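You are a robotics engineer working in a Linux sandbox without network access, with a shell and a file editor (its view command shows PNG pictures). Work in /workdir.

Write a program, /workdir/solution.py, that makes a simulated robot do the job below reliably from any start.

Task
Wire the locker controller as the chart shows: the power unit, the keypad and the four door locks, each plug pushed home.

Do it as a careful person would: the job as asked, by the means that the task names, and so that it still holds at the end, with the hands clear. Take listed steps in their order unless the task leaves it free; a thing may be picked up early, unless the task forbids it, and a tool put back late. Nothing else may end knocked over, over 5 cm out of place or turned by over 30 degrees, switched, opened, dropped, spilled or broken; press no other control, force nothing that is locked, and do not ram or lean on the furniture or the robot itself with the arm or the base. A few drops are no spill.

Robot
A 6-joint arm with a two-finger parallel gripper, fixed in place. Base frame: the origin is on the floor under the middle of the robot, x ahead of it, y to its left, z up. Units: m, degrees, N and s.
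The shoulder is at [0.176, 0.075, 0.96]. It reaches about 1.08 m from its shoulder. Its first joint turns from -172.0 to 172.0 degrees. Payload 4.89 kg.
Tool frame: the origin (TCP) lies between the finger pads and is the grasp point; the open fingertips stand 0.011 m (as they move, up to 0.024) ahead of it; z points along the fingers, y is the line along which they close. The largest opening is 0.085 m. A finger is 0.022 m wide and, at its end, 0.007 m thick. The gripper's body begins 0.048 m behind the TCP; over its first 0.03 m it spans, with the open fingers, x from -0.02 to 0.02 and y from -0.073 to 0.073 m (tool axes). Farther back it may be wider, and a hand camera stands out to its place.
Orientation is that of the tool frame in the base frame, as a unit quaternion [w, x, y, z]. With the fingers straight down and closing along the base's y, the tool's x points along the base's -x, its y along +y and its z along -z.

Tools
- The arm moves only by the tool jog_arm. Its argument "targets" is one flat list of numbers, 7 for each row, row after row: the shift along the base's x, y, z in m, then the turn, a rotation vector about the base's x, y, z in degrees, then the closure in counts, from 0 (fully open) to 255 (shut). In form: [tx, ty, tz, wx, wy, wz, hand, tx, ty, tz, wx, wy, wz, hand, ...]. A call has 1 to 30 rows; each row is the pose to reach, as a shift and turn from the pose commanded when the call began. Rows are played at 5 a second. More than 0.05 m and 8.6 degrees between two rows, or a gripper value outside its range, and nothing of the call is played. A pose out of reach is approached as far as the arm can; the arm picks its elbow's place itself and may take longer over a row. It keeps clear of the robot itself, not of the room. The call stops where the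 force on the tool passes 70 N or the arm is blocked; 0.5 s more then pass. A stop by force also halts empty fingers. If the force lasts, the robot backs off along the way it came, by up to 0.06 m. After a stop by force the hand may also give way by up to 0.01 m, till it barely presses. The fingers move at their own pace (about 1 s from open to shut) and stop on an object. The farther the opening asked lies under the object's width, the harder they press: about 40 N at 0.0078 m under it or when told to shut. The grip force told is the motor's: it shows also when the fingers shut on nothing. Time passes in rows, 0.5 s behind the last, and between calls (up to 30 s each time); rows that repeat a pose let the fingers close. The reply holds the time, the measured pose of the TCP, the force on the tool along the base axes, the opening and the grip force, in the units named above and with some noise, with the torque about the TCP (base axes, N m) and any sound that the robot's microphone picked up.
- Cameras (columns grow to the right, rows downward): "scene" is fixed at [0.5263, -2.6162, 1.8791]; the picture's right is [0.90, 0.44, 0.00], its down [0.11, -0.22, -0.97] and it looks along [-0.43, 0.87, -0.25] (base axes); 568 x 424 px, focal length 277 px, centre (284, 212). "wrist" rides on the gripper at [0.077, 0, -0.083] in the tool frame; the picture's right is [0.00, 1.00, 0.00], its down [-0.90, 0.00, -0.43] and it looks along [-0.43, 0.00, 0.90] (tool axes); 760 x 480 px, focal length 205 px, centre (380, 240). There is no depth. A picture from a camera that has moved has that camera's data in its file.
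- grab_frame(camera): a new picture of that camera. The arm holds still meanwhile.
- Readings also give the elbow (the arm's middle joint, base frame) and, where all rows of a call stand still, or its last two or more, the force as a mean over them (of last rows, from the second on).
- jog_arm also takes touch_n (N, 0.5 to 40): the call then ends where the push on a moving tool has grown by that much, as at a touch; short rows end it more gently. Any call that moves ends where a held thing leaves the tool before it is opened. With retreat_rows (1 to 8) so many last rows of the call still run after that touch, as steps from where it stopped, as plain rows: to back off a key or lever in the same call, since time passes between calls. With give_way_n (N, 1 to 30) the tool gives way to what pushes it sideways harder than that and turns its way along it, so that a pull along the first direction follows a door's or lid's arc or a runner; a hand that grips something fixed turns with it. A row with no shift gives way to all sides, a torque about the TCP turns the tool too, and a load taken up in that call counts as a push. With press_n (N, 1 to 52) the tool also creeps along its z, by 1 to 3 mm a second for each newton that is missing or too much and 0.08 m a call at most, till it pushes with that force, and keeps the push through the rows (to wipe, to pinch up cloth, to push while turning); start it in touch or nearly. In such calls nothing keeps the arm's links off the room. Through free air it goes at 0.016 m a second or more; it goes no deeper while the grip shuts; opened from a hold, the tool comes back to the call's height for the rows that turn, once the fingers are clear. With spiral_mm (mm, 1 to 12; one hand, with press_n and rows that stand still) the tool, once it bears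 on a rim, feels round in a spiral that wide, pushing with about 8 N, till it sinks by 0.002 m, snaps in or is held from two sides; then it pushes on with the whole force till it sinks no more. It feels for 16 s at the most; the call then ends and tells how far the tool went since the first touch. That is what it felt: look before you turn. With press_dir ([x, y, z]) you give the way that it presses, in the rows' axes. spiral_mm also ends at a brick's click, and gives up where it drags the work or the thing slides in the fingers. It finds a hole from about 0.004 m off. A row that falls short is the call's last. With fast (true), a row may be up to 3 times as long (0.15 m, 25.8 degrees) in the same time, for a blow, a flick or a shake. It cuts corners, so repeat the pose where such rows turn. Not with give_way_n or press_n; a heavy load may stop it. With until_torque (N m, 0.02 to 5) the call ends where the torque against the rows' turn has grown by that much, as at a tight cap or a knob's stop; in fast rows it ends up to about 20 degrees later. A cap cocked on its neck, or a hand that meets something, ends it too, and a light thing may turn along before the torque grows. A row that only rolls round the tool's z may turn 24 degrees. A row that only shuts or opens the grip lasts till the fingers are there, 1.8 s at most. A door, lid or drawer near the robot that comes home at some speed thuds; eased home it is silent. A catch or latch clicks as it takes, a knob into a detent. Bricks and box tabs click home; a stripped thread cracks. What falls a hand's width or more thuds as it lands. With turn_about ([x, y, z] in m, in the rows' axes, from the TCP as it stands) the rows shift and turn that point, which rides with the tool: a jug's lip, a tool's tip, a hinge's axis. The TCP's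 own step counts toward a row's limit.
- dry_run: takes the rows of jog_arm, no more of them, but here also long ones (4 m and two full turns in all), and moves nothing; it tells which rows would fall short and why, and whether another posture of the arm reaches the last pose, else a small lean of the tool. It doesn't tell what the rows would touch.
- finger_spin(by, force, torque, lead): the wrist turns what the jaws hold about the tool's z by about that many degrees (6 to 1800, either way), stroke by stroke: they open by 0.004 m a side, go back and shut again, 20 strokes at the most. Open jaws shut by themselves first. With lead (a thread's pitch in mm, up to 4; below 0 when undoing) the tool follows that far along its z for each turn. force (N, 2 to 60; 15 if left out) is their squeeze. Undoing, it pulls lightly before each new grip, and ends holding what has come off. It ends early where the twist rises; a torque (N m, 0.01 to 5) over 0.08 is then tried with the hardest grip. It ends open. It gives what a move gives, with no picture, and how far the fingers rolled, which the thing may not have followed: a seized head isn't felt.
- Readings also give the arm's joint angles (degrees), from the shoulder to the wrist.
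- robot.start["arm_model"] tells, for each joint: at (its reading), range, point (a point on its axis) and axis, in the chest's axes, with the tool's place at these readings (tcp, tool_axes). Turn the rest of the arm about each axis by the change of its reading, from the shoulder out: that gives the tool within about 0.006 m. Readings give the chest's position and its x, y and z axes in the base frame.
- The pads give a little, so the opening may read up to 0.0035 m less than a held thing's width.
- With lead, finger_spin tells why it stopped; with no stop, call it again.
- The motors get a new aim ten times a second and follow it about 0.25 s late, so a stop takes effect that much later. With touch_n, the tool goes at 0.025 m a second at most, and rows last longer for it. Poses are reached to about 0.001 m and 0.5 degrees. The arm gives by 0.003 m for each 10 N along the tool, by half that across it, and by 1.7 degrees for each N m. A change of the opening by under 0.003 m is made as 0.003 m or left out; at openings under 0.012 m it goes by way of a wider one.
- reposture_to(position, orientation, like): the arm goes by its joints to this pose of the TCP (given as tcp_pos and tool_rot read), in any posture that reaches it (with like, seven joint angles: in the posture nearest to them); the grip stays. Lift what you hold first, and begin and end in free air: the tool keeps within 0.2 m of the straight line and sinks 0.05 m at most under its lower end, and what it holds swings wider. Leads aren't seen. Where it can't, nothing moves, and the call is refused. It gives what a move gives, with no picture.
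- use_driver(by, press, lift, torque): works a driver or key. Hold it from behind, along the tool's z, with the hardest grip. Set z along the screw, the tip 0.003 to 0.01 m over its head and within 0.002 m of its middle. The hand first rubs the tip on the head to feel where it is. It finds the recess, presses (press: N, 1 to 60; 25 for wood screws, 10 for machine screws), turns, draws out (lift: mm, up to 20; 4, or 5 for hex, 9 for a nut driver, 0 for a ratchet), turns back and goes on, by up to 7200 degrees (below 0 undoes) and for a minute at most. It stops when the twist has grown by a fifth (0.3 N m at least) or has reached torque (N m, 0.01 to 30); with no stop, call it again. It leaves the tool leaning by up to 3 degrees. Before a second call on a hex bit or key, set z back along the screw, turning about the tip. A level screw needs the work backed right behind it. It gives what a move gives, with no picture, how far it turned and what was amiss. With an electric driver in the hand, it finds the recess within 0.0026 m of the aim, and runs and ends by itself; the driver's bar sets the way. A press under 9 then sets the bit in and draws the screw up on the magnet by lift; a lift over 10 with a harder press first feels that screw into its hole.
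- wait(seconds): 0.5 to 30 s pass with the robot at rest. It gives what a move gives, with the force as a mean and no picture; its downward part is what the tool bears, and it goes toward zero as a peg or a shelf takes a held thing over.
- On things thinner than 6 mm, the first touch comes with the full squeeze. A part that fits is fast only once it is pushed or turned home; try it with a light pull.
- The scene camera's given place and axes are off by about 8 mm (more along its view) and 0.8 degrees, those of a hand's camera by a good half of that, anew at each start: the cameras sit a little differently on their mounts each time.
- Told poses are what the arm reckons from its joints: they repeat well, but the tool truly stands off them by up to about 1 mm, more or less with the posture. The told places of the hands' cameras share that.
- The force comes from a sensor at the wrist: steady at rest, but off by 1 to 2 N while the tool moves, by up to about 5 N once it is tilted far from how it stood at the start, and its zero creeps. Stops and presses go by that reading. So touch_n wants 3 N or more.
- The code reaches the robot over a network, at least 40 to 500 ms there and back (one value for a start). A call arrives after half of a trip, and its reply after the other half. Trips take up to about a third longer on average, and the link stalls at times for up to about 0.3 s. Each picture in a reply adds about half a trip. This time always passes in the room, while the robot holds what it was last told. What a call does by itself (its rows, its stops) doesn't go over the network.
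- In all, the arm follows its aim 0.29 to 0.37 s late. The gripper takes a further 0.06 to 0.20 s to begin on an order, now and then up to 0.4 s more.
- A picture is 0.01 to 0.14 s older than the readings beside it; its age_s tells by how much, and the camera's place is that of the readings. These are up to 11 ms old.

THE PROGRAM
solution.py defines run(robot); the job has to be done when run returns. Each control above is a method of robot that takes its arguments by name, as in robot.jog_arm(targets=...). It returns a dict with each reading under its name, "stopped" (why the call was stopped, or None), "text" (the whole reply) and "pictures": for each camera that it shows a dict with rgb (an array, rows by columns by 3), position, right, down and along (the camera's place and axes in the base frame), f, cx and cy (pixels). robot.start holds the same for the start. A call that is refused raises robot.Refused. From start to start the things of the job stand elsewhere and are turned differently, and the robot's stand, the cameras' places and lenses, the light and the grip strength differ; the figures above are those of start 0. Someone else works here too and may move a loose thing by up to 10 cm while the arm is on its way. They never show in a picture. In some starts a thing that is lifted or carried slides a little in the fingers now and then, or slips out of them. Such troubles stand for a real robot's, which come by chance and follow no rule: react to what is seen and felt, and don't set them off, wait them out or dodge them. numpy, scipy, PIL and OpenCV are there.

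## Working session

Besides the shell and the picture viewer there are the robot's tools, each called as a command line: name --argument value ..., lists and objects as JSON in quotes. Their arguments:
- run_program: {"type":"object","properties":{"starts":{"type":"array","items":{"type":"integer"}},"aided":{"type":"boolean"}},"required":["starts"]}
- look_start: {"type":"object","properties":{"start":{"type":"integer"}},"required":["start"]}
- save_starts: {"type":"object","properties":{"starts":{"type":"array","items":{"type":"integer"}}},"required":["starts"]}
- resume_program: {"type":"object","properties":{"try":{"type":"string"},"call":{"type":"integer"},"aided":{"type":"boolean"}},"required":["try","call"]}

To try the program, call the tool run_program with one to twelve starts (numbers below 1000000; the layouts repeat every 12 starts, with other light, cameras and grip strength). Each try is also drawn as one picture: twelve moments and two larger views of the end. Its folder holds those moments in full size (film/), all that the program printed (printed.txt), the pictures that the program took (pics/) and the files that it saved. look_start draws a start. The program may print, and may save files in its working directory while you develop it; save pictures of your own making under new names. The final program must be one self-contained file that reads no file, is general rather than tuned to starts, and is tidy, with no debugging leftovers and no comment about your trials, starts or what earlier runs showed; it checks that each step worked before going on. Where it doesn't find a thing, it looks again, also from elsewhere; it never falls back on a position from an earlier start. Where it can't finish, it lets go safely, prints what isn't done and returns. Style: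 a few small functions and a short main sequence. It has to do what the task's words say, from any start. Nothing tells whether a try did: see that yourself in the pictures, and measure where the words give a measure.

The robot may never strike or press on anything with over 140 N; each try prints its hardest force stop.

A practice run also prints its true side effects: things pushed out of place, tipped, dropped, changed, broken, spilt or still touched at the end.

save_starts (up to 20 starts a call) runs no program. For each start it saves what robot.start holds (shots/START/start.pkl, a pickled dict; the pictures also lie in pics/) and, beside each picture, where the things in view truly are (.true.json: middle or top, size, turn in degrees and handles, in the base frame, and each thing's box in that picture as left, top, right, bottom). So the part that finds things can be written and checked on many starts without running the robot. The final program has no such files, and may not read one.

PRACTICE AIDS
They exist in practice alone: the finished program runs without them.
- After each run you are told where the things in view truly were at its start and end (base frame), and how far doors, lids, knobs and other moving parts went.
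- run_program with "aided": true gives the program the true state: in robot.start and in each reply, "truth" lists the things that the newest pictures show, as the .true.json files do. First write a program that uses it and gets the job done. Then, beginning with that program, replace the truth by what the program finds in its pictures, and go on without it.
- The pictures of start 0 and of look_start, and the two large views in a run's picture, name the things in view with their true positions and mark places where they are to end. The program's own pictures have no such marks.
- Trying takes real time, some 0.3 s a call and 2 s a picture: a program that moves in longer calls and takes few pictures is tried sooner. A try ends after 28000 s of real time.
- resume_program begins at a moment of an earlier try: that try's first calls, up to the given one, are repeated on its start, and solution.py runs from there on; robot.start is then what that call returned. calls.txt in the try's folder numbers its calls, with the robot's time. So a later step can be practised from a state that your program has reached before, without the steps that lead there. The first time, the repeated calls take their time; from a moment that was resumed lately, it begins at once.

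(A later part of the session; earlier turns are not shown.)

View /workdir/pics/wall.png

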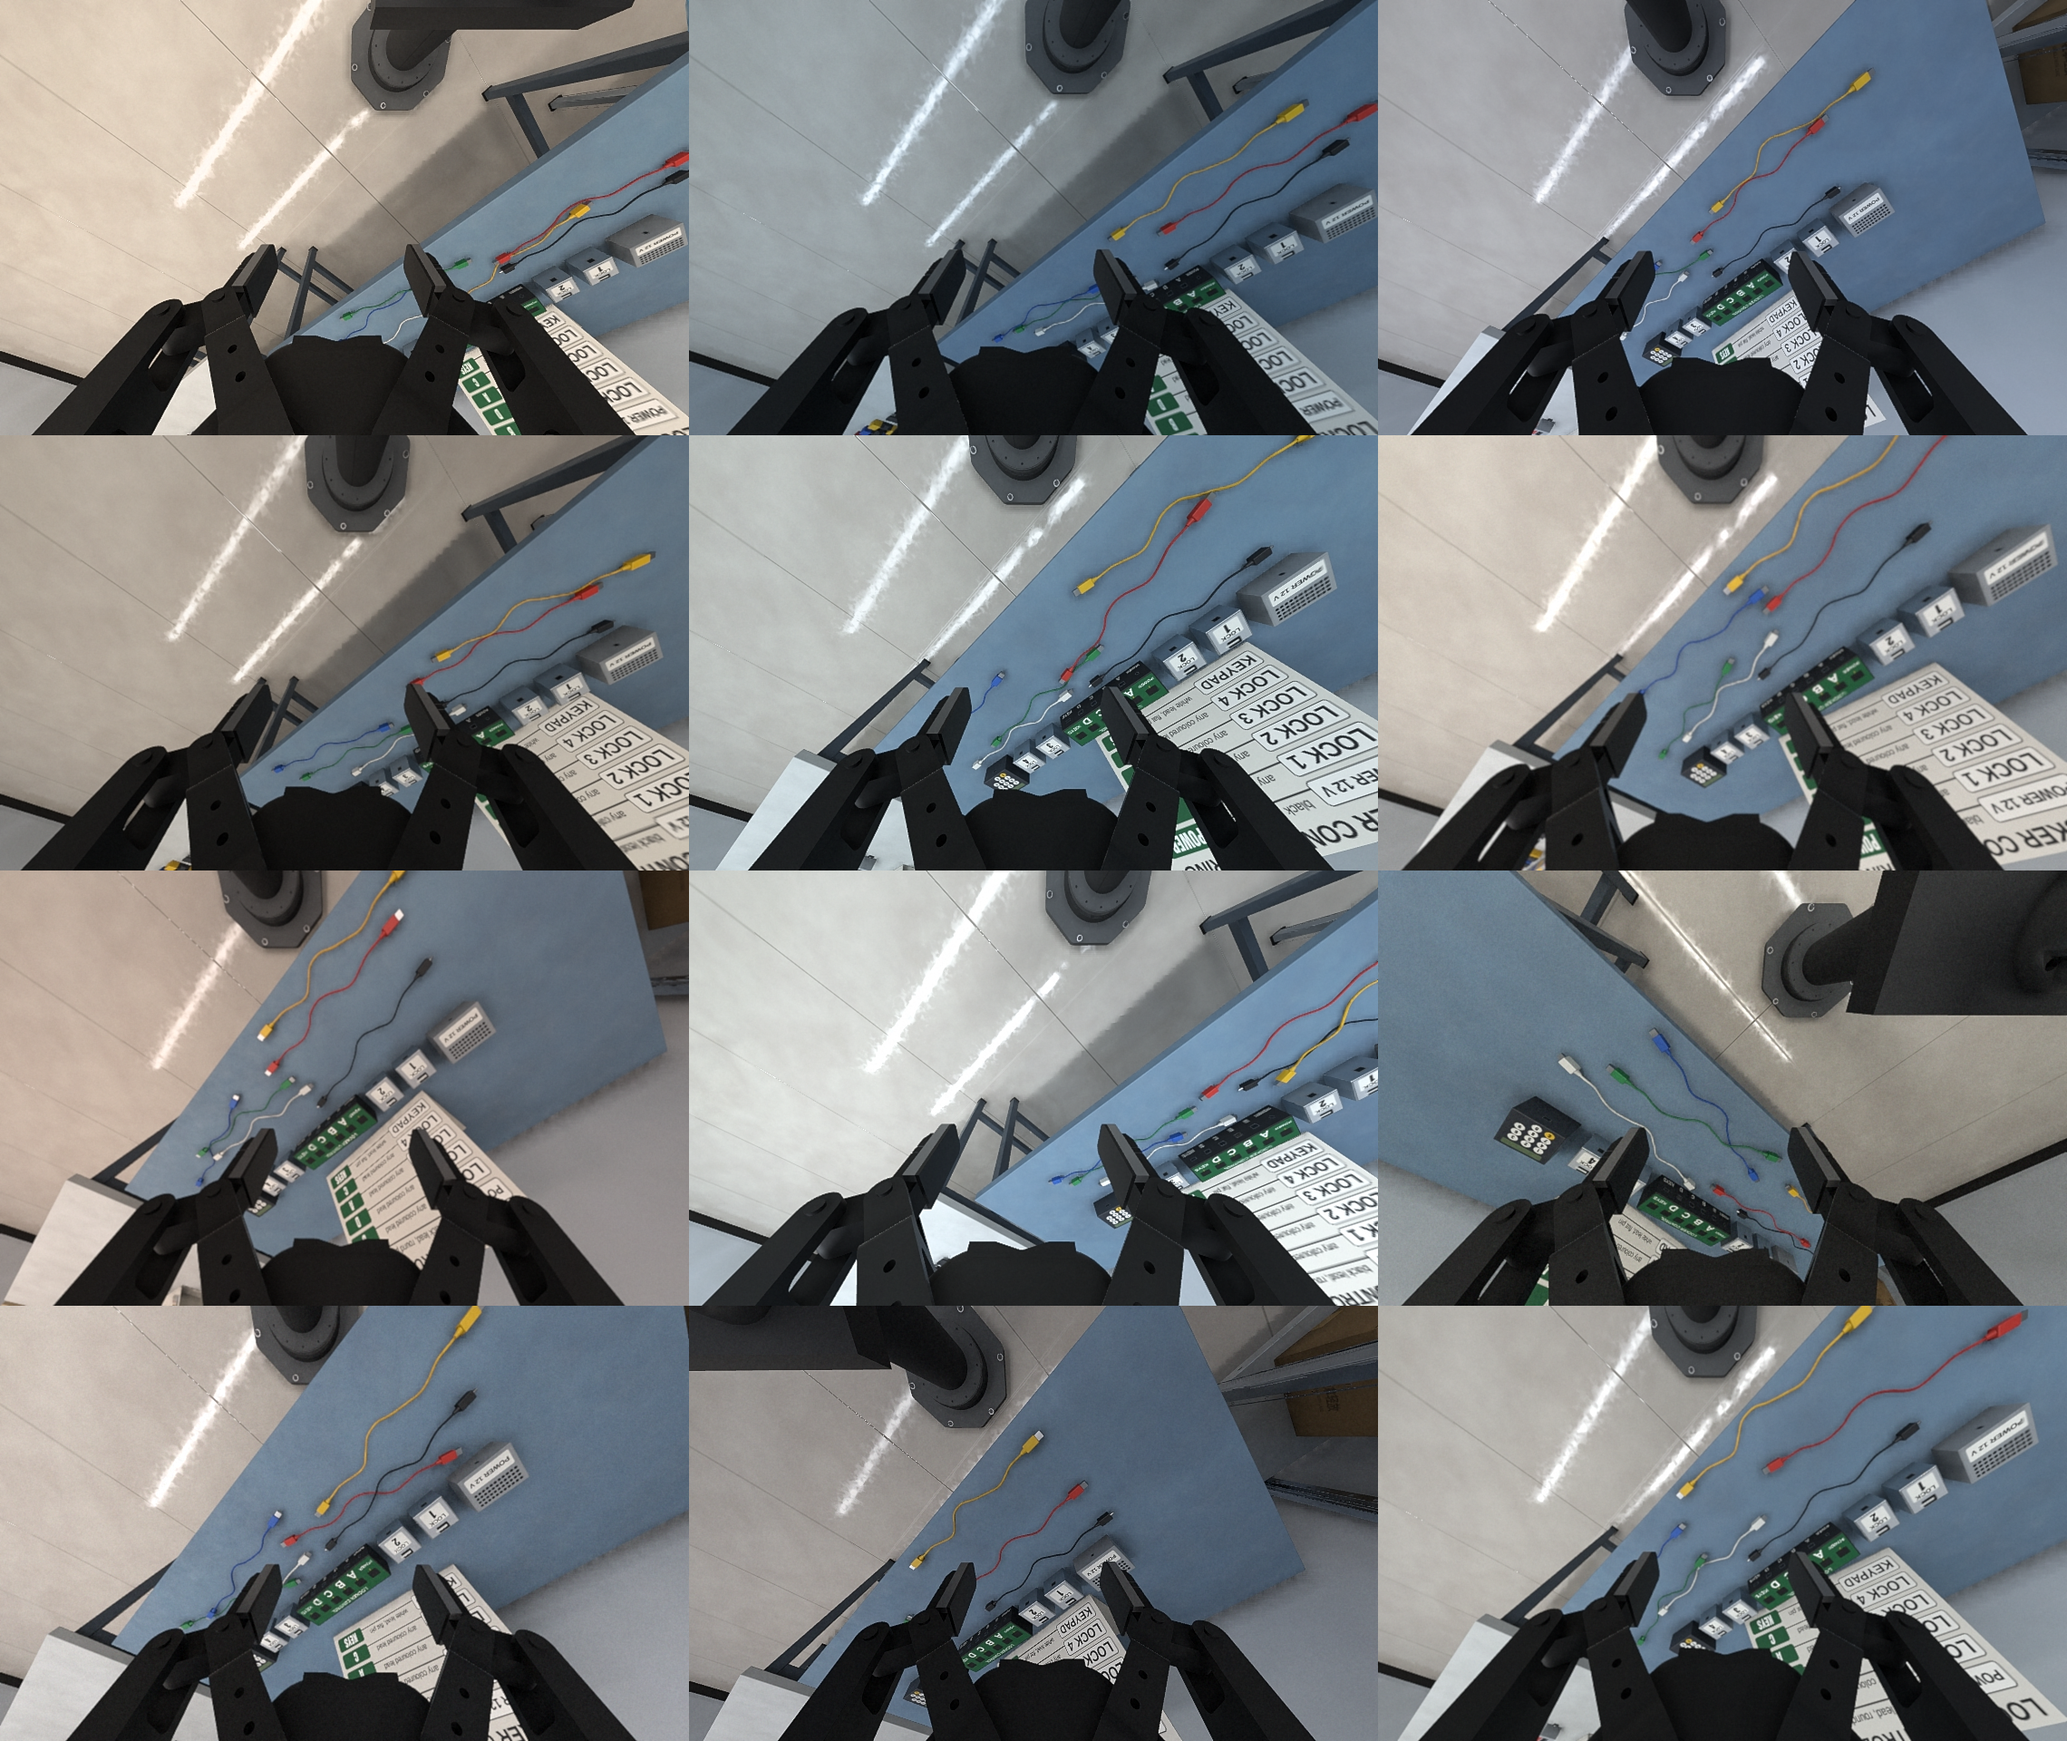

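View /workdir/pics/sall.png

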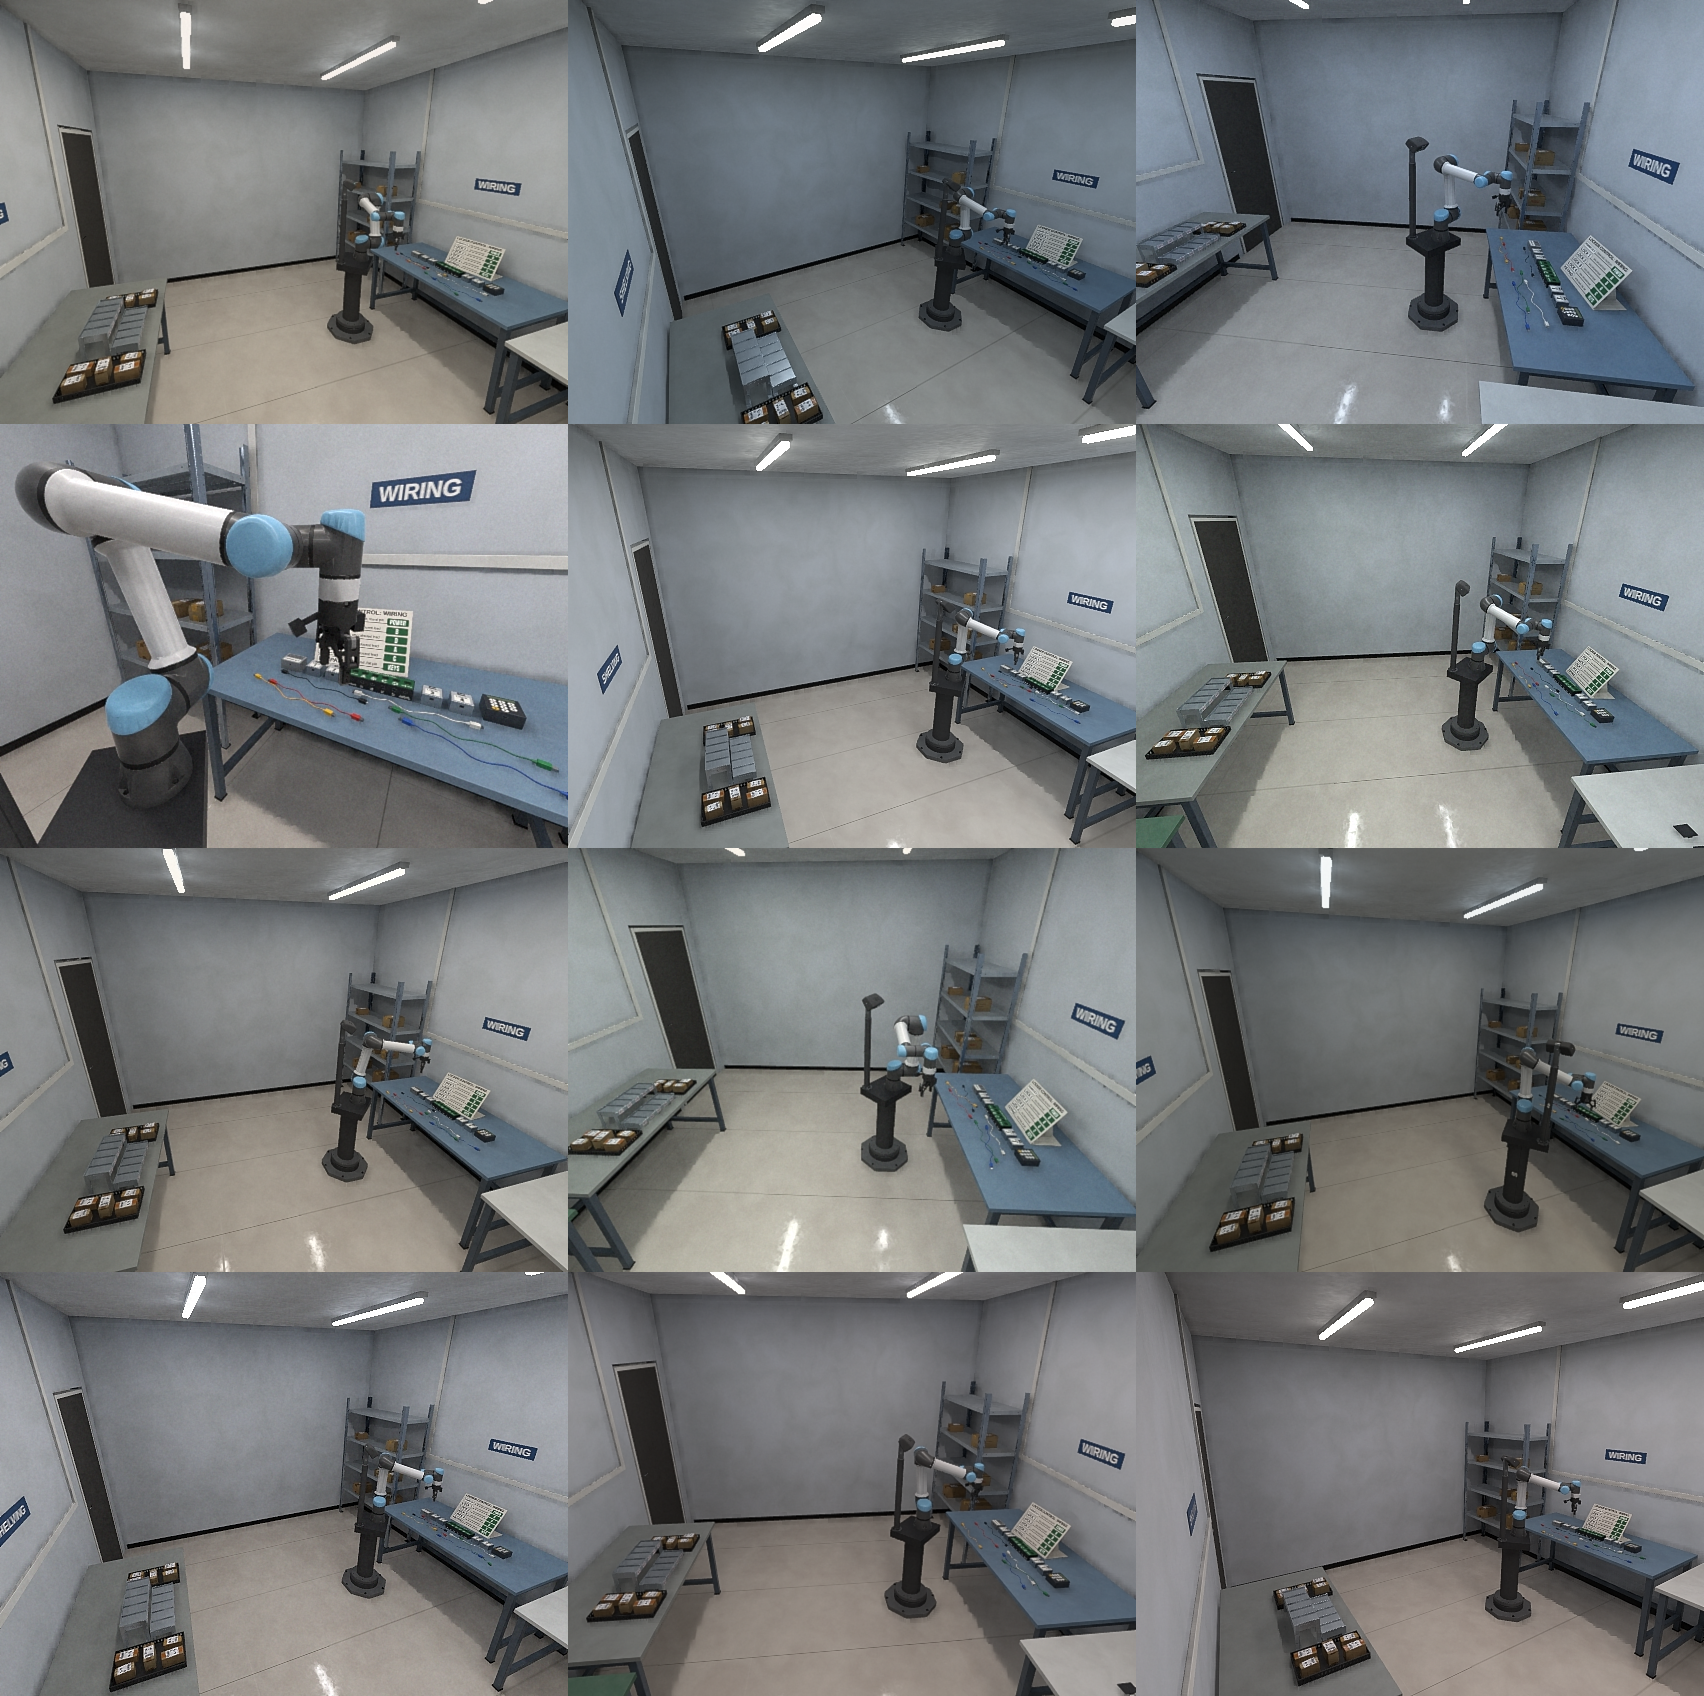

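```bash
cd /workdir; cat > solution.py <<'EOF'
import numpy as np, os
from scipy.spatial.transform import Rotation as Rot

def rot_of(r):
    w,x,y,z=r['tool_rot']; return Rot.from_quat([x,y,z,w])
def down(yaw,pitch=0):
    return Rot.from_euler('z',yaw,degrees=True)*Rot.from_euler('y',180-pitch,degrees=True)
class Arm:
    def __init__(s,robot):
        s.robot=robot; s.r=robot.start; s.p=np.array(s.r['tcp_pos']); s.R=rot_of(s.r); s.g=0
    def go(s,p,R,g=None,**kw):
        if g is not None: s.g=g
        d=np.array(p)-s.p; w=(R*s.R.inv()).as_rotvec(degrees=True)
        n=int(max(1,np.ceil(np.linalg.norm(d)/0.04),np.ceil(np.linalg.norm(w)/8)))
        rows=[list(d*k/n)+list(w*k/n)+[s.g] for k in range(1,n+1)]
        s.r=s.robot.jog_arm(targets=[float(v) for r in rows for v in r],**kw)
        s.p=np.array(p,float); s.R=R
        print(s.r['text'], list(s.r['pictures']))
        return s.r
def run(robot):
    print(os.getcwd(), os.listdir('.'))
    a=Arm(robot)
    yaw=40
    n=np.array([np.cos(np.radians(yaw)),np.sin(np.radians(yaw)),0]); t=np.array([-n[1],n[0],0])
    def P(u,v,z): return n*u+t*v+[0,0,z]
    for (u,v,z,pitch) in [(0.6,-0.25,1.05,0),(0.62,-0.25,0.95,50),(0.62,-0.25,0.9,70),(0.7,-0.25,0.85,0),(0.7,-0.25,0.80,20),(0.7,-0.05,0.80,20),(0.7,0.1,0.80,20),(0.7,-0.45,0.80,20),(0.7,-0.6,0.80,20),(0.6,0.1,0.80,0),(0.6,-0.3,0.80,0)]:
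        a.go(P(u,v,z),down(yaw,pitch))
        r=robot.grab_frame(camera='wrist')
        print(r['text'], r.get('truth'))
EOF
```

```text
(no output)
```

run_program --starts '[0]' --aided true

```text
start 0: the program ran to its end; ended at 32 s after 22 calls; force stops 1, the hardest at 95 N; side effects: none; picture: runs/003_start0/film.png
truly, at the start (base frame, m): black lead middle [0.532, 0.328, 0.743]; black plug middle [0.406, 0.464, 0.747], turned 43.0 degrees; black plug middle [0.657, 0.19, 0.747], turned -137.0 degrees; white lead middle [0.9, -0.049, 0.743]; red lead middle [0.49, 0.295, 0.743]; red plug middle [0.368, 0.438, 0.747], turned 43.0 degrees; red plug middle [0.624, 0.164, 0.747], turned -137.0 degrees; yellow lead middle [0.639, 0.191, 0.743]; yellow plug middle [0.483, 0.295, 0.747], turned 56.0 degrees; green lead middle [0.755, -0.088, 0.745]; green plug middle [0.641, 0.061, 0.747], turned 34.0 degrees; green plug middle [0.852, -0.249, 0.747], turned -146.0 degrees; blue lead middle [0.85, -0.154, 0.743]
truly, at the end (base frame, m): black lead middle [0.532, 0.328, 0.743]; black plug middle [0.406, 0.464, 0.747], turned 43.0 degrees; red lead middle [0.49, 0.295, 0.743]; red plug middle [0.368, 0.438, 0.747], turned 43.0 degrees; yellow plug middle [0.483, 0.295, 0.747], turned 56.0 degrees
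', 'centre': [0.532, 0.328, 0.743], 'corners': [[0.642, 0.206, 0.747], [0.642, 0.206, 0.747], [0.42, 0.448, 0.747], [0.42, 0.448, 0.747]], 'top_z': 0.747}, {'name': 'black plug', 'centre': [0.657, 0.19, 0.747], 'size': [0.016, 0.015, 0.048], 'yaw': -137.0, 'tilt': 90, 'foot_top_z': [0.74, 0.755]}, {'name': 'yellow lead', 'centre': [0.639, 0.191, 0.743], 'corners': [[0.503, 0.282, 0.747], [0.774, 0.098, 0.747], [0.774, 0.098, 0.747], [0.503, 0.282, 0.747]], 'top_z': 0.747}, {'name': 'wiring chart', 'centre': [1.027, 0.341, 0.873], 'size': [0.42, 0.193, 0.265], 'yaw': -36.0, 'tilt': 0, 'foot_top_z': [0.74, 1.005]}]
clock: 28.2
tcp_pos: [0.0983, 0.815, 0.8]
tool_rot: [0.002, -0.34, 0.94, 0.006]
contact_force: [-0.2, -0.3, 0.5]
torque: [0.06, -0.03, 0.0]
opening: 0.0851
finger_force: 0.0
joint angles: [77.8, 54.6, 0.0, 60.4, 115.7, 89.8, 38.0]
elbow: [0.126, 0.34, 1.2061]
joints allow a turn about the tool's z of: [130.0, -210.0]
chest position: [0.0002, -0.0, 0.9602]
chest axes: [[1.0, 0.0001, 0.0], [-0.0001, 1.0, 0.0], [0.0, 0.0, 1.0]]
stops so far: 1, the hardest at 95 N []
taken [{'name': 'outgoing parcel', 'centre': [0.159, 1.064, 0.91], 'size': [0.11, 0.19, 0.1], 'yaw': -43.0, 'tilt': 0, 'foot_top_z': [0.86, 0.96]}]
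clock: 31.4
tcp_pos: [0.3559, 0.5083, 0.7996]
tool_rot: [0.002, -0.341, 0.94, 0.009]
contact_force: [-0.4, 0.4, 0.4]
torque: [-0.08, -0.05, -0.01]
opening: 0.0851
finger_force: 0.1
joint angles: [46.3, 29.1, 0.0, 108.8, 138.5, 89.2, 6.4]
elbow: [0.1979, 0.1541, 1.3311]
joints allow a turn about the tool's z of: [160.0, -180.0]
chest position: [0.0002, -0.0, 0.9602]
chest axes: [[1.0, -0.0001, 0.0], [0.0001, 1.0, 0.0], [0.0, 0.0, 1.0]]
stops so far: 1, the hardest at 95 N []
taken [{'name': 'black lead', 'centre': [0.532, 0.328, 0.743], 'corners': [[0.642, 0.206, 0.747], [0.642, 0.206, 0.747], [0.42, 0.448, 0.747], [0.42, 0.448, 0.747]], 'top_z': 0.747}, {'name': 'black plug', 'centre': [0.406, 0.464, 0.747], 'size': [0.016, 0.015, 0.048], 'yaw': 43.0, 'tilt': 90, 'foot_top_z': [0.74, 0.755]}, {'name': 'red lead', 'centre': [0.49, 0.295, 0.743], 'corners': [[0.607, 0.181, 0.747], [0.607, 0.181, 0.747], [0.384, 0.421, 0.747], [0.384, 0.421, 0.747]], 'top_z': 0.747}, {'name': 'red plug', 'centre': [0.368, 0.438, 0.747], 'size': [0.016, 0.015, 0.051], 'yaw': 43.0, 'tilt': 90, 'foot_top_z': [0.74, 0.755]}, {'name': 'yellow plug', 'centre': [0.483, 0.295, 0.747], 'size': [0.016, 0.015, 0.051], 'yaw': 56.0, 'tilt': 90, 'foot_top_z': [0.74, 0.755]}]
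```

```bash
cd /workdir/runs/003_start0; ls . pics film; cat calls.txt | cut -c1-200; grep -v taken printed.txt | head -120; grep -o "'name': '[a-zA-Z0-9 ]*'" printed.txt | sort | uniq -c
```

```text
.:
calls.txt
film
film.png
pics
printed.txt
solution.py

film:
00_0s.png
01_6s.png
02_6s.png
03_11s.png
04_11s.png
05_18s.png
06_18s.png
07_23s.png
08_23s.png
09_31s.png
10_31s.png
11_32s.png

pics:
000_scene.json
000_scene.png
000_wrist.json
000_wrist.png
002_wrist.json
002_wrist.png
005_wrist.json
005_wrist.png
007_wrist.json
007_wrist.png
009_wrist.json
009_wrist.png
012_wrist.json
012_wrist.png
014_wrist.json
014_wrist.png
017_wrist.json
017_wrist.png
019_wrist.json
019_wrist.png
022_wrist.json
022_wrist.png
024_wrist.json
024_wrist.png
027_wrist.json
027_wrist.png
1 3.6 s jog_arm
2 3.8 s grab_frame
3 6.2 s jog_arm
4 6.4 s grab_frame
5 8.0 s jog_arm
6 8.2 s grab_frame
7 11.0 s jog_arm
8 11.2 s grab_frame
9 12.8 s jog_arm
10 13.0 s grab_frame
11 15.0 s jog_arm
12 15.2 s grab_frame
13 18.0 s jog_arm
14 18.2 s grab_frame
15 20.4 s jog_arm
16 20.7 s grab_frame
17 23.4 s jog_arm
18 23.6 s grab_frame
19 28.2 s jog_arm
20 28.4 s grab_frame
21 31.4 s jog_arm
22 31.6 s grab_frame
/workdir/runs/003_start0 ['.link', 'solution.py', 'printed.txt', 'pics']
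clock: 3.6
tcp_pos: [0.6198, 0.1946, 1.0498]
tool_rot: [0.0, -0.341, 0.94, 0.001]
contact_force: [-0.4, -0.7, 0.7]
torque: [0.08, -0.06, 0.0]
opening: 0.0851
finger_force: 0.0
joint angles: [6.1, 12.8, 0.0, 89.3, 102.1, 89.9, -33.9]
elbow: [0.153, 0.0172, 1.374]
joints allow a turn about the tool's z of: [210.0, -140.0]
chest position: [0.0002, -0.0, 0.9602]
chest axes: [[1.0, 0.0001, 0.0], [-0.0001, 1.0, 0.0], [0.0, 0.0, 1.0]] []
clock: 6.2
tcp_pos: [0.6356, 0.2068, 0.9504]
tool_rot: [0.396, -0.312, 0.851, 0.144]
contact_force: [0.7, 1.2, 2.6]
torque: [-0.3, 0.3, -0.02]
opening: 0.0851
finger_force: 0.0
joint angles: [-6.2, 16.9, 0.0, 128.8, 185.1, 56.4, -34.1]
elbow: [0.1839, -0.0059, 1.3668]
joints allow a turn about the tool's z of: [210.0, -140.0]
chest position: [0.0002, -0.0, 0.9602]
chest axes: [[1.0, 0.0, 0.0], [0.0, 1.0, 0.0], [0.0, 0.0, 1.0]] []
clock: 8.0
tcp_pos: [0.6357, 0.2068, 0.9]
tool_rot: [0.538, -0.28, 0.77, 0.196]
contact_force: [1.7, 1.0, 3.0]
torque: [-0.28, 0.4, 0.08]
opening: 0.0851
finger_force: 0.1
joint angles: [-10.7, 40.3, 0.0, 131.1, 231.4, 43.3, -22.8]
elbow: [0.331, -0.044, 1.284]
joints allow a turn about the tool's z of: [190.0, -150.0]
chest position: [0.0002, -0.0, 0.9602]
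chest axes: [[1.0, 0.0, 0.0], [0.0, 1.0, 0.0], [0.0, 0.0, 1.0]] []
clock: 11.0
tcp_pos: [0.6969, 0.2582, 0.8501]
tool_rot: [0.0, -0.342, 0.94, 0.001]
contact_force: [0.2, 0.0, 0.8]
torque: [0.0, 0.04, 0.01]
opening: 0.0851
finger_force: 0.1
joint angles: [10.8, 35.3, 0.0, 87.8, 123.1, 89.9, -29.2]
elbow: [0.2999, 0.0531, 1.3072]
joints allow a turn about the tool's z of: [200.0, -140.0]
chest position: [0.0002, -0.0, 0.9602]
chest axes: [[1.0, 0.0001, 0.0], [-0.0001, 1.0, 0.0], [0.0, 0.0, 1.0]] []
clock: 12.8
tcp_pos: [0.697, 0.2581, 0.8003]
tool_rot: [0.165, -0.336, 0.925, 0.059]
contact_force: [-0.1, 1.1, 0.9]
torque: [-0.2, 0.03, -0.04]
opening: 0.0851
finger_force: 0.0
joint angles: [7.0, 36.2, 0.0, 104.8, 158.2, 79.3, -31.3]
elbow: [0.3091, 0.0368, 1.3029]
joints allow a turn about the tool's z of: [200.0, -140.0]
chest position: [0.0002, -0.0, 0.9602]
chest axes: [[1.0, 0.0, 0.0], [0.0, 1.0, 0.0], [0.0, 0.0, 1.0]] []
clock: 15.0
tcp_pos: [0.5684, 0.4115, 0.8009]
tool_rot: [0.165, -0.336, 0.925, 0.058]
contact_force: [1.5, -0.7, 2.7]
torque: [-0.03, 0.25, 0.06]
opening: 0.0857
finger_force: 0.0
joint angles: [25.4, 33.4, 0.0, 111.3, 164.4, 85.2, -13.7]
elbow: [0.2689, 0.1071, 1.315]
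joints allow a turn about the tool's z of: [190.0, -160.0]
chest position: [0.0002, -0.0, 0.9602]
chest axes: [[1.0, 0.0001, 0.0], [-0.0001, 1.0, 0.0001], [0.0, -0.0001, 1.0]] []
clock: 18.0
tcp_pos: [0.4723, 0.5262, 0.8002]
tool_rot: [0.164, -0.335, 0.926, 0.059]
contact_force: [-1.0, 0.8, 1.5]
torque: [-0.08, 0.18, -0.04]
opening: 0.0851
finger_force: 0.0
joint angles: [40.4, 35.1, 0.0, 108.3, 163.6, 90.3, 0.6]
elbow: [0.241, 0.164, 1.308]
joints allow a turn about the tool's z of: [170.0, -170.0]
chest position: [0.0002, -0.0, 0.9602]
chest axes: [[1.0, 0.0, 0.0], [0.0, 1.0, 0.0], [0.0, 0.0, 1.0]] []
clock: 20.4
tcp_pos: [0.531, 0.4558, 0.7999]
tool_rot: [0.165, -0.334, 0.926, 0.063]
contact_force: [-4.9, 4.0, 2.1]
torque: [-0.33, -0.08, -0.33]
opening: 0.0861
finger_force: 2.2
joint angles: [31.0, 33.8, 0.0, 111.2, 165.1, 86.6, -8.1]
elbow: [0.2589, 0.1281, 1.3129]
joints allow a turn about the tool's z of: [180.0, -160.0]
chest position: [0.0001, -0.0, 0.9602]
chest axes: [[1.0, -0.0001, 0.0001], [0.0001, 1.0, -0.0001], [-0.0001, 0.0001, 1.0]]
stops so far: 1, the hardest at 95 N
stopped in row 5: the force on the tool passed its limit at 95 N (the readings are from after the stop); the commanded pose is now the measured one []
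clock: 23.4
tcp_pos: [0.6256, 0.3439, 0.7999]
tool_rot: [0.164, -0.338, 0.924, 0.067]
contact_force: [0.4, 1.2, 0.7]
torque: [-0.18, 0.09, -0.01]
opening: 0.0851
finger_force: 0.0
joint angles: [16.3, 34.1, 0.0, 109.9, 162.6, 81.2, -22.3]
elbow: [0.287, 0.0741, 1.312]
joints allow a turn about the tool's z of: [190.0, -150.0]
chest position: [0.0002, -0.0, 0.9602]
chest axes: [[1.0, 0.0, 0.0], [0.0, 1.0, 0.0], [0.0, 0.0, 1.0]]
stops so far: 1, the hardest at 95 N []
clock: 28.2
tcp_pos: [0.0983, 0.815, 0.8]
tool_rot: [0.002, -0.34, 0.94, 0.006]
contact_force: [-0.2, -0.3, 0.5]
torque: [0.06, -0.03, 0.0]
opening: 0.0851
finger_force: 0.0
joint angles: [77.8, 54.6, 0.0, 60.4, 115.7, 89.8, 38.0]
     10 'name': 'black lead'
     11 'name': 'black plug'
      1 'name': 'blue lead'
      2 'name': 'green lead'
      3 'name': 'green plug'
      1 'name': 'outgoing parcel'
      3 'name': 'red lead'
      5 'name': 'red plug'
      3 'name': 'white lead'
      4 'name': 'white plug'
      5 'name': 'wiring chart'
      7 'name': 'yellow lead'
      8 'name': 'yellow plug'
```

View /workdir/runs/003_start0/film.png

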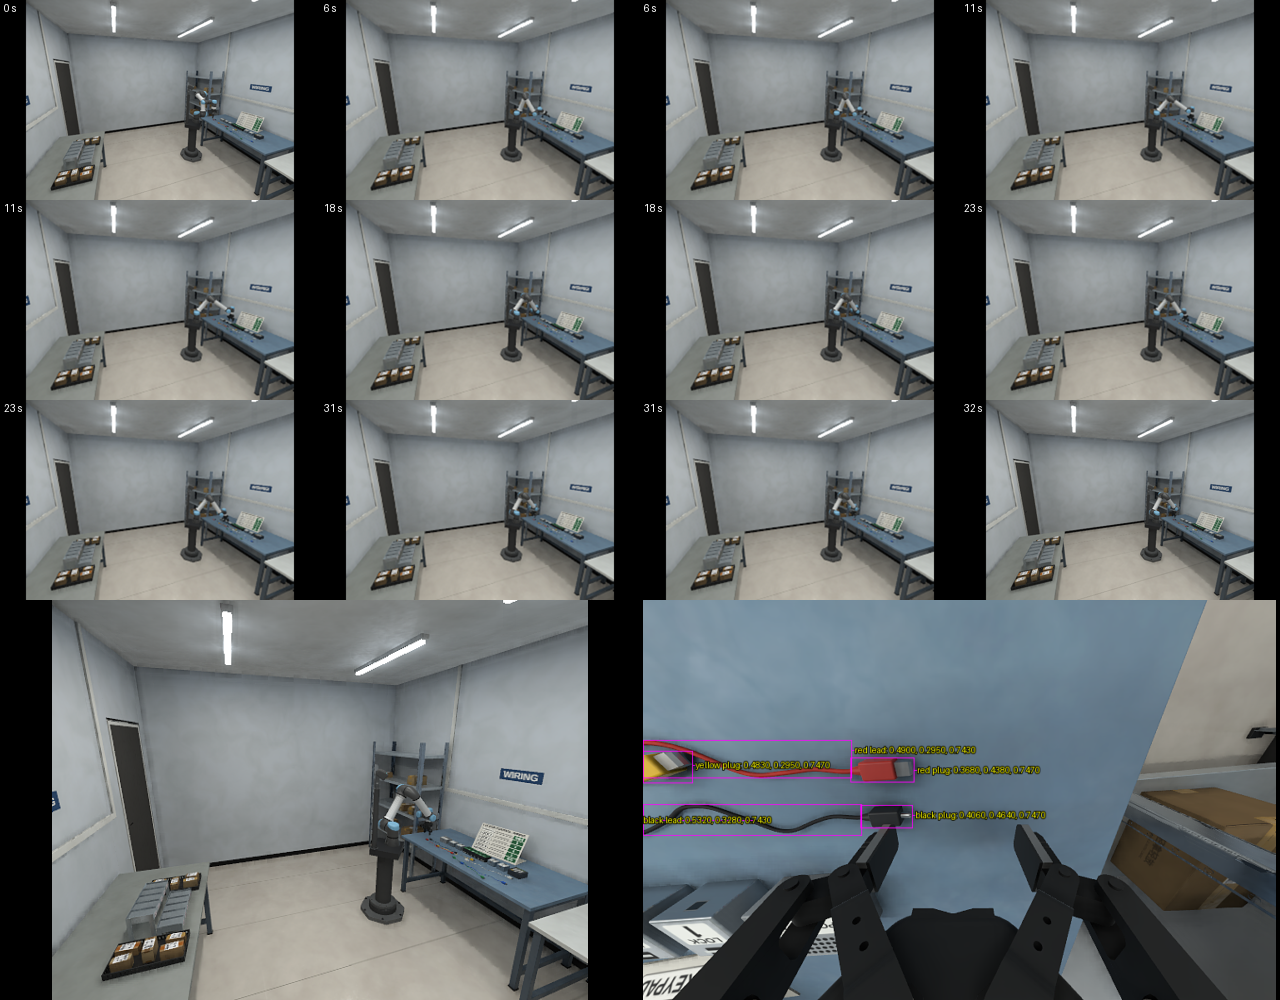

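```bash
cd /workdir; cat > mont.py <<'EOF'
import sys
from PIL import Image
out=sys.argv[1]; cols=int(sys.argv[2]); sc=float(sys.argv[3]); fs=sys.argv[4:]
ims=[Image.open(f).convert('RGB') for f in fs]
w,h=int(ims[0].width*sc),int(ims[0].height*sc)
W=Image.new('RGB',(w*cols,h*((len(ims)+cols-1)//cols)))
for i,m in enumerate(ims): W.paste(m.resize((w,h),Image.LANCZOS).rotate(180),(w*(i%cols),h*(i//cols)))
W.save(out)
EOF
cd runs/003_start0/pics; python3 /workdir/mont.py /workdir/pics/m.png 2 1.3 002_wrist.png 005_wrist.png 007_wrist.png 009_wrist.png 012_wrist.png 014_wrist.png
```

```text
(no output)
```

View /workdir/pics/m.png

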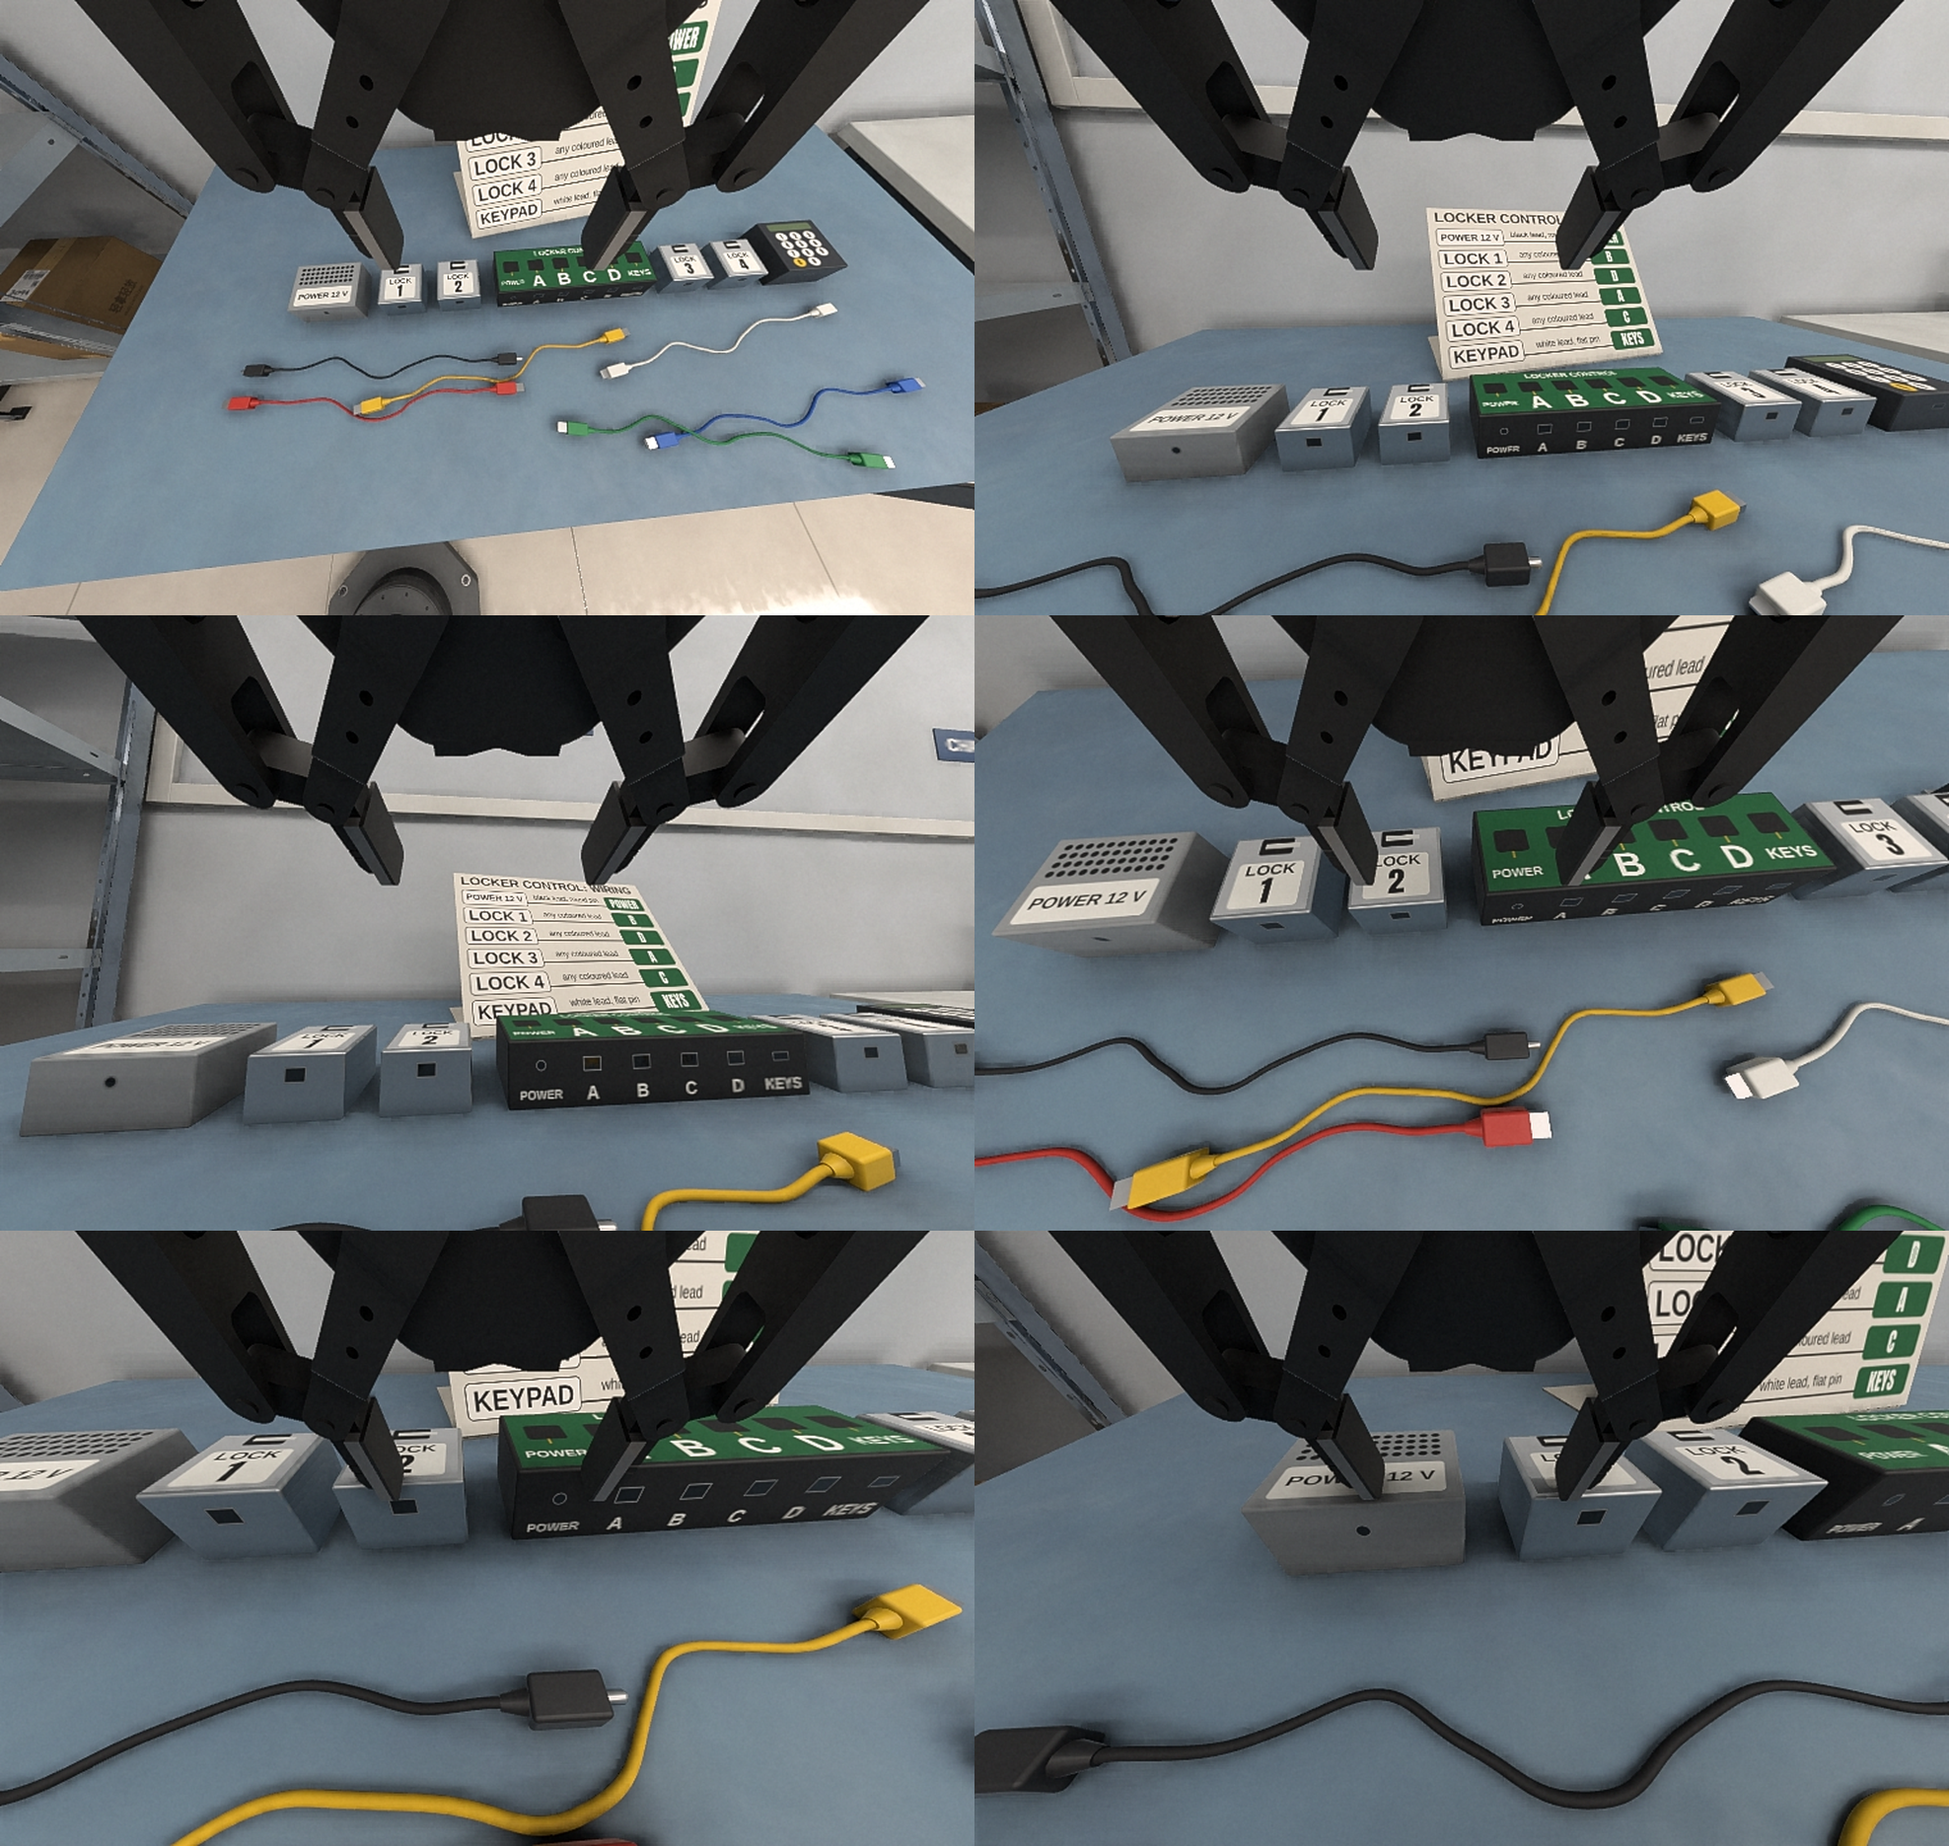

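```bash
cd /workdir; python3 - <<'EOF'
import pickle,numpy as np
from scipy.spatial.transform import Rotation as Rot
for i in range(12):
    s=pickle.load(open(f'shots/{i}/start.pkl','rb'))
    w,x,y,z=s['tool_rot'];R=Rot.from_quat([x,y,z,w]).as_matrix()
    p=s['pictures']['wrist']
    print(i,np.round(R.T@(np.array(p['position'])-s['tcp_pos']),4),np.round(R.T@p['right'],3),np.round(R.T@p['along'],3), [k for k in p])
EOF
cat > solution.py <<'EOF'
import numpy as np, os, cv2, pickle
from scipy.spatial.transform import Rotation as Rot

def rot_of(r):
    w,x,y,z=r['tool_rot']; return Rot.from_quat([x,y,z,w])
def down(yaw,pitch=0,roll=0):
    return Rot.from_euler('z',yaw,degrees=True)*Rot.from_euler('x',roll,degrees=True)*Rot.from_euler('y',180-pitch,degrees=True)
class Arm:
    def __init__(s,robot):
        s.robot=robot; s.r=robot.start; s.p=np.array(s.r['tcp_pos']); s.R=rot_of(s.r); s.g=0; s.log=[]
    def go(s,p,R,g=None,**kw):
        if g is not None: s.g=g
        d=np.array(p)-s.p; w=(R*s.R.inv()).as_rotvec(degrees=True)
        n=int(max(1,np.ceil(np.linalg.norm(d)/0.04),np.ceil(np.linalg.norm(w)/8)))
        rows=[list(d*k/n)+list(w*k/n)+[s.g] for k in range(1,n+1)]
        s.r=s.robot.jog_arm(targets=[float(v) for r in rows for v in r],**kw)
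        s.p=np.array(p,float); s.R=R
        if s.r['stopped']: print(s.r['text'])
        return s.r
    def look(s):
        r=s.robot.grab_frame(camera='wrist')
        s.log.append((s.r,r)); print(r.keys())
        return r['pictures']['wrist']
def run(robot):
    a=Arm(robot)
    for yaw,g in ((0,0),(0,255),(45,255),(-45,255)):
        n=np.array([np.cos(np.radians(yaw)),np.sin(np.radians(yaw)),0])
        a.go(n*0.55+[0,0,1.15],down(yaw,20),g)
        a.look()
    pickle.dump(a.log,open('log.pkl','wb'))
EOF
```

```text
0 [ 0.0757  0.0005 -0.0832] [0.002 1.    0.   ] [-0.43   0.001  0.903] ['position', 'right', 'down', 'along', 'f', 'cx', 'cy', 'age_s', 'rgb']
1 [ 0.0756  0.0004 -0.0832] [0. 1. 0.] [-0.431 -0.     0.902] ['position', 'right', 'down', 'along', 'f', 'cx', 'cy', 'age_s', 'rgb']
2 [ 0.0757  0.0007 -0.0834] [-0.001  1.    -0.001] [-0.429  0.     0.903] ['position', 'right', 'down', 'along', 'f', 'cx', 'cy', 'age_s', 'rgb']
3 [ 0.0755  0.0007 -0.0834] [-0.001  1.    -0.   ] [-0.429 -0.     0.903] ['position', 'right', 'down', 'along', 'f', 'cx', 'cy', 'age_s', 'rgb']
4 [ 0.0757  0.0009 -0.0828] [-0.     1.     0.001] [-0.43  -0.001  0.903] ['position', 'right', 'down', 'along', 'f', 'cx', 'cy', 'age_s', 'rgb']
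5 [ 0.0756  0.0007 -0.0831] [-0.002  1.    -0.   ] [-0.43  -0.     0.903] ['position', 'right', 'down', 'along', 'f', 'cx', 'cy', 'age_s', 'rgb']
6 [ 0.0758  0.0007 -0.0833] [ 0.001  1.    -0.   ] [-0.431  0.001  0.902] ['position', 'right', 'down', 'along', 'f', 'cx', 'cy', 'age_s', 'rgb']
7 [ 0.0759  0.0005 -0.0834] [-0.001  1.    -0.   ] [-0.429 -0.     0.903] ['position', 'right', 'down', 'along', 'f', 'cx', 'cy', 'age_s', 'rgb']
8 [ 0.0759  0.0006 -0.0834] [-0.  1.  0.] [-0.431 -0.     0.902] ['position', 'right', 'down', 'along', 'f', 'cx', 'cy', 'age_s', 'rgb']
9 [ 0.0757  0.0009 -0.083 ] [0.001 1.    0.   ] [-0.43   0.     0.903] ['position', 'right', 'down', 'along', 'f', 'cx', 'cy', 'age_s', 'rgb']
10 [ 0.0757  0.0004 -0.0832] [0.001 1.    0.002] [-0.429 -0.001  0.903] ['position', 'right', 'down', 'along', 'f', 'cx', 'cy', 'age_s', 'rgb']
11 [ 0.0757  0.0008 -0.0833] [-0.     1.     0.001] [-0.431 -0.001  0.902] ['position', 'right', 'down', 'along', 'f', 'cx', 'cy', 'age_s', 'rgb']
```

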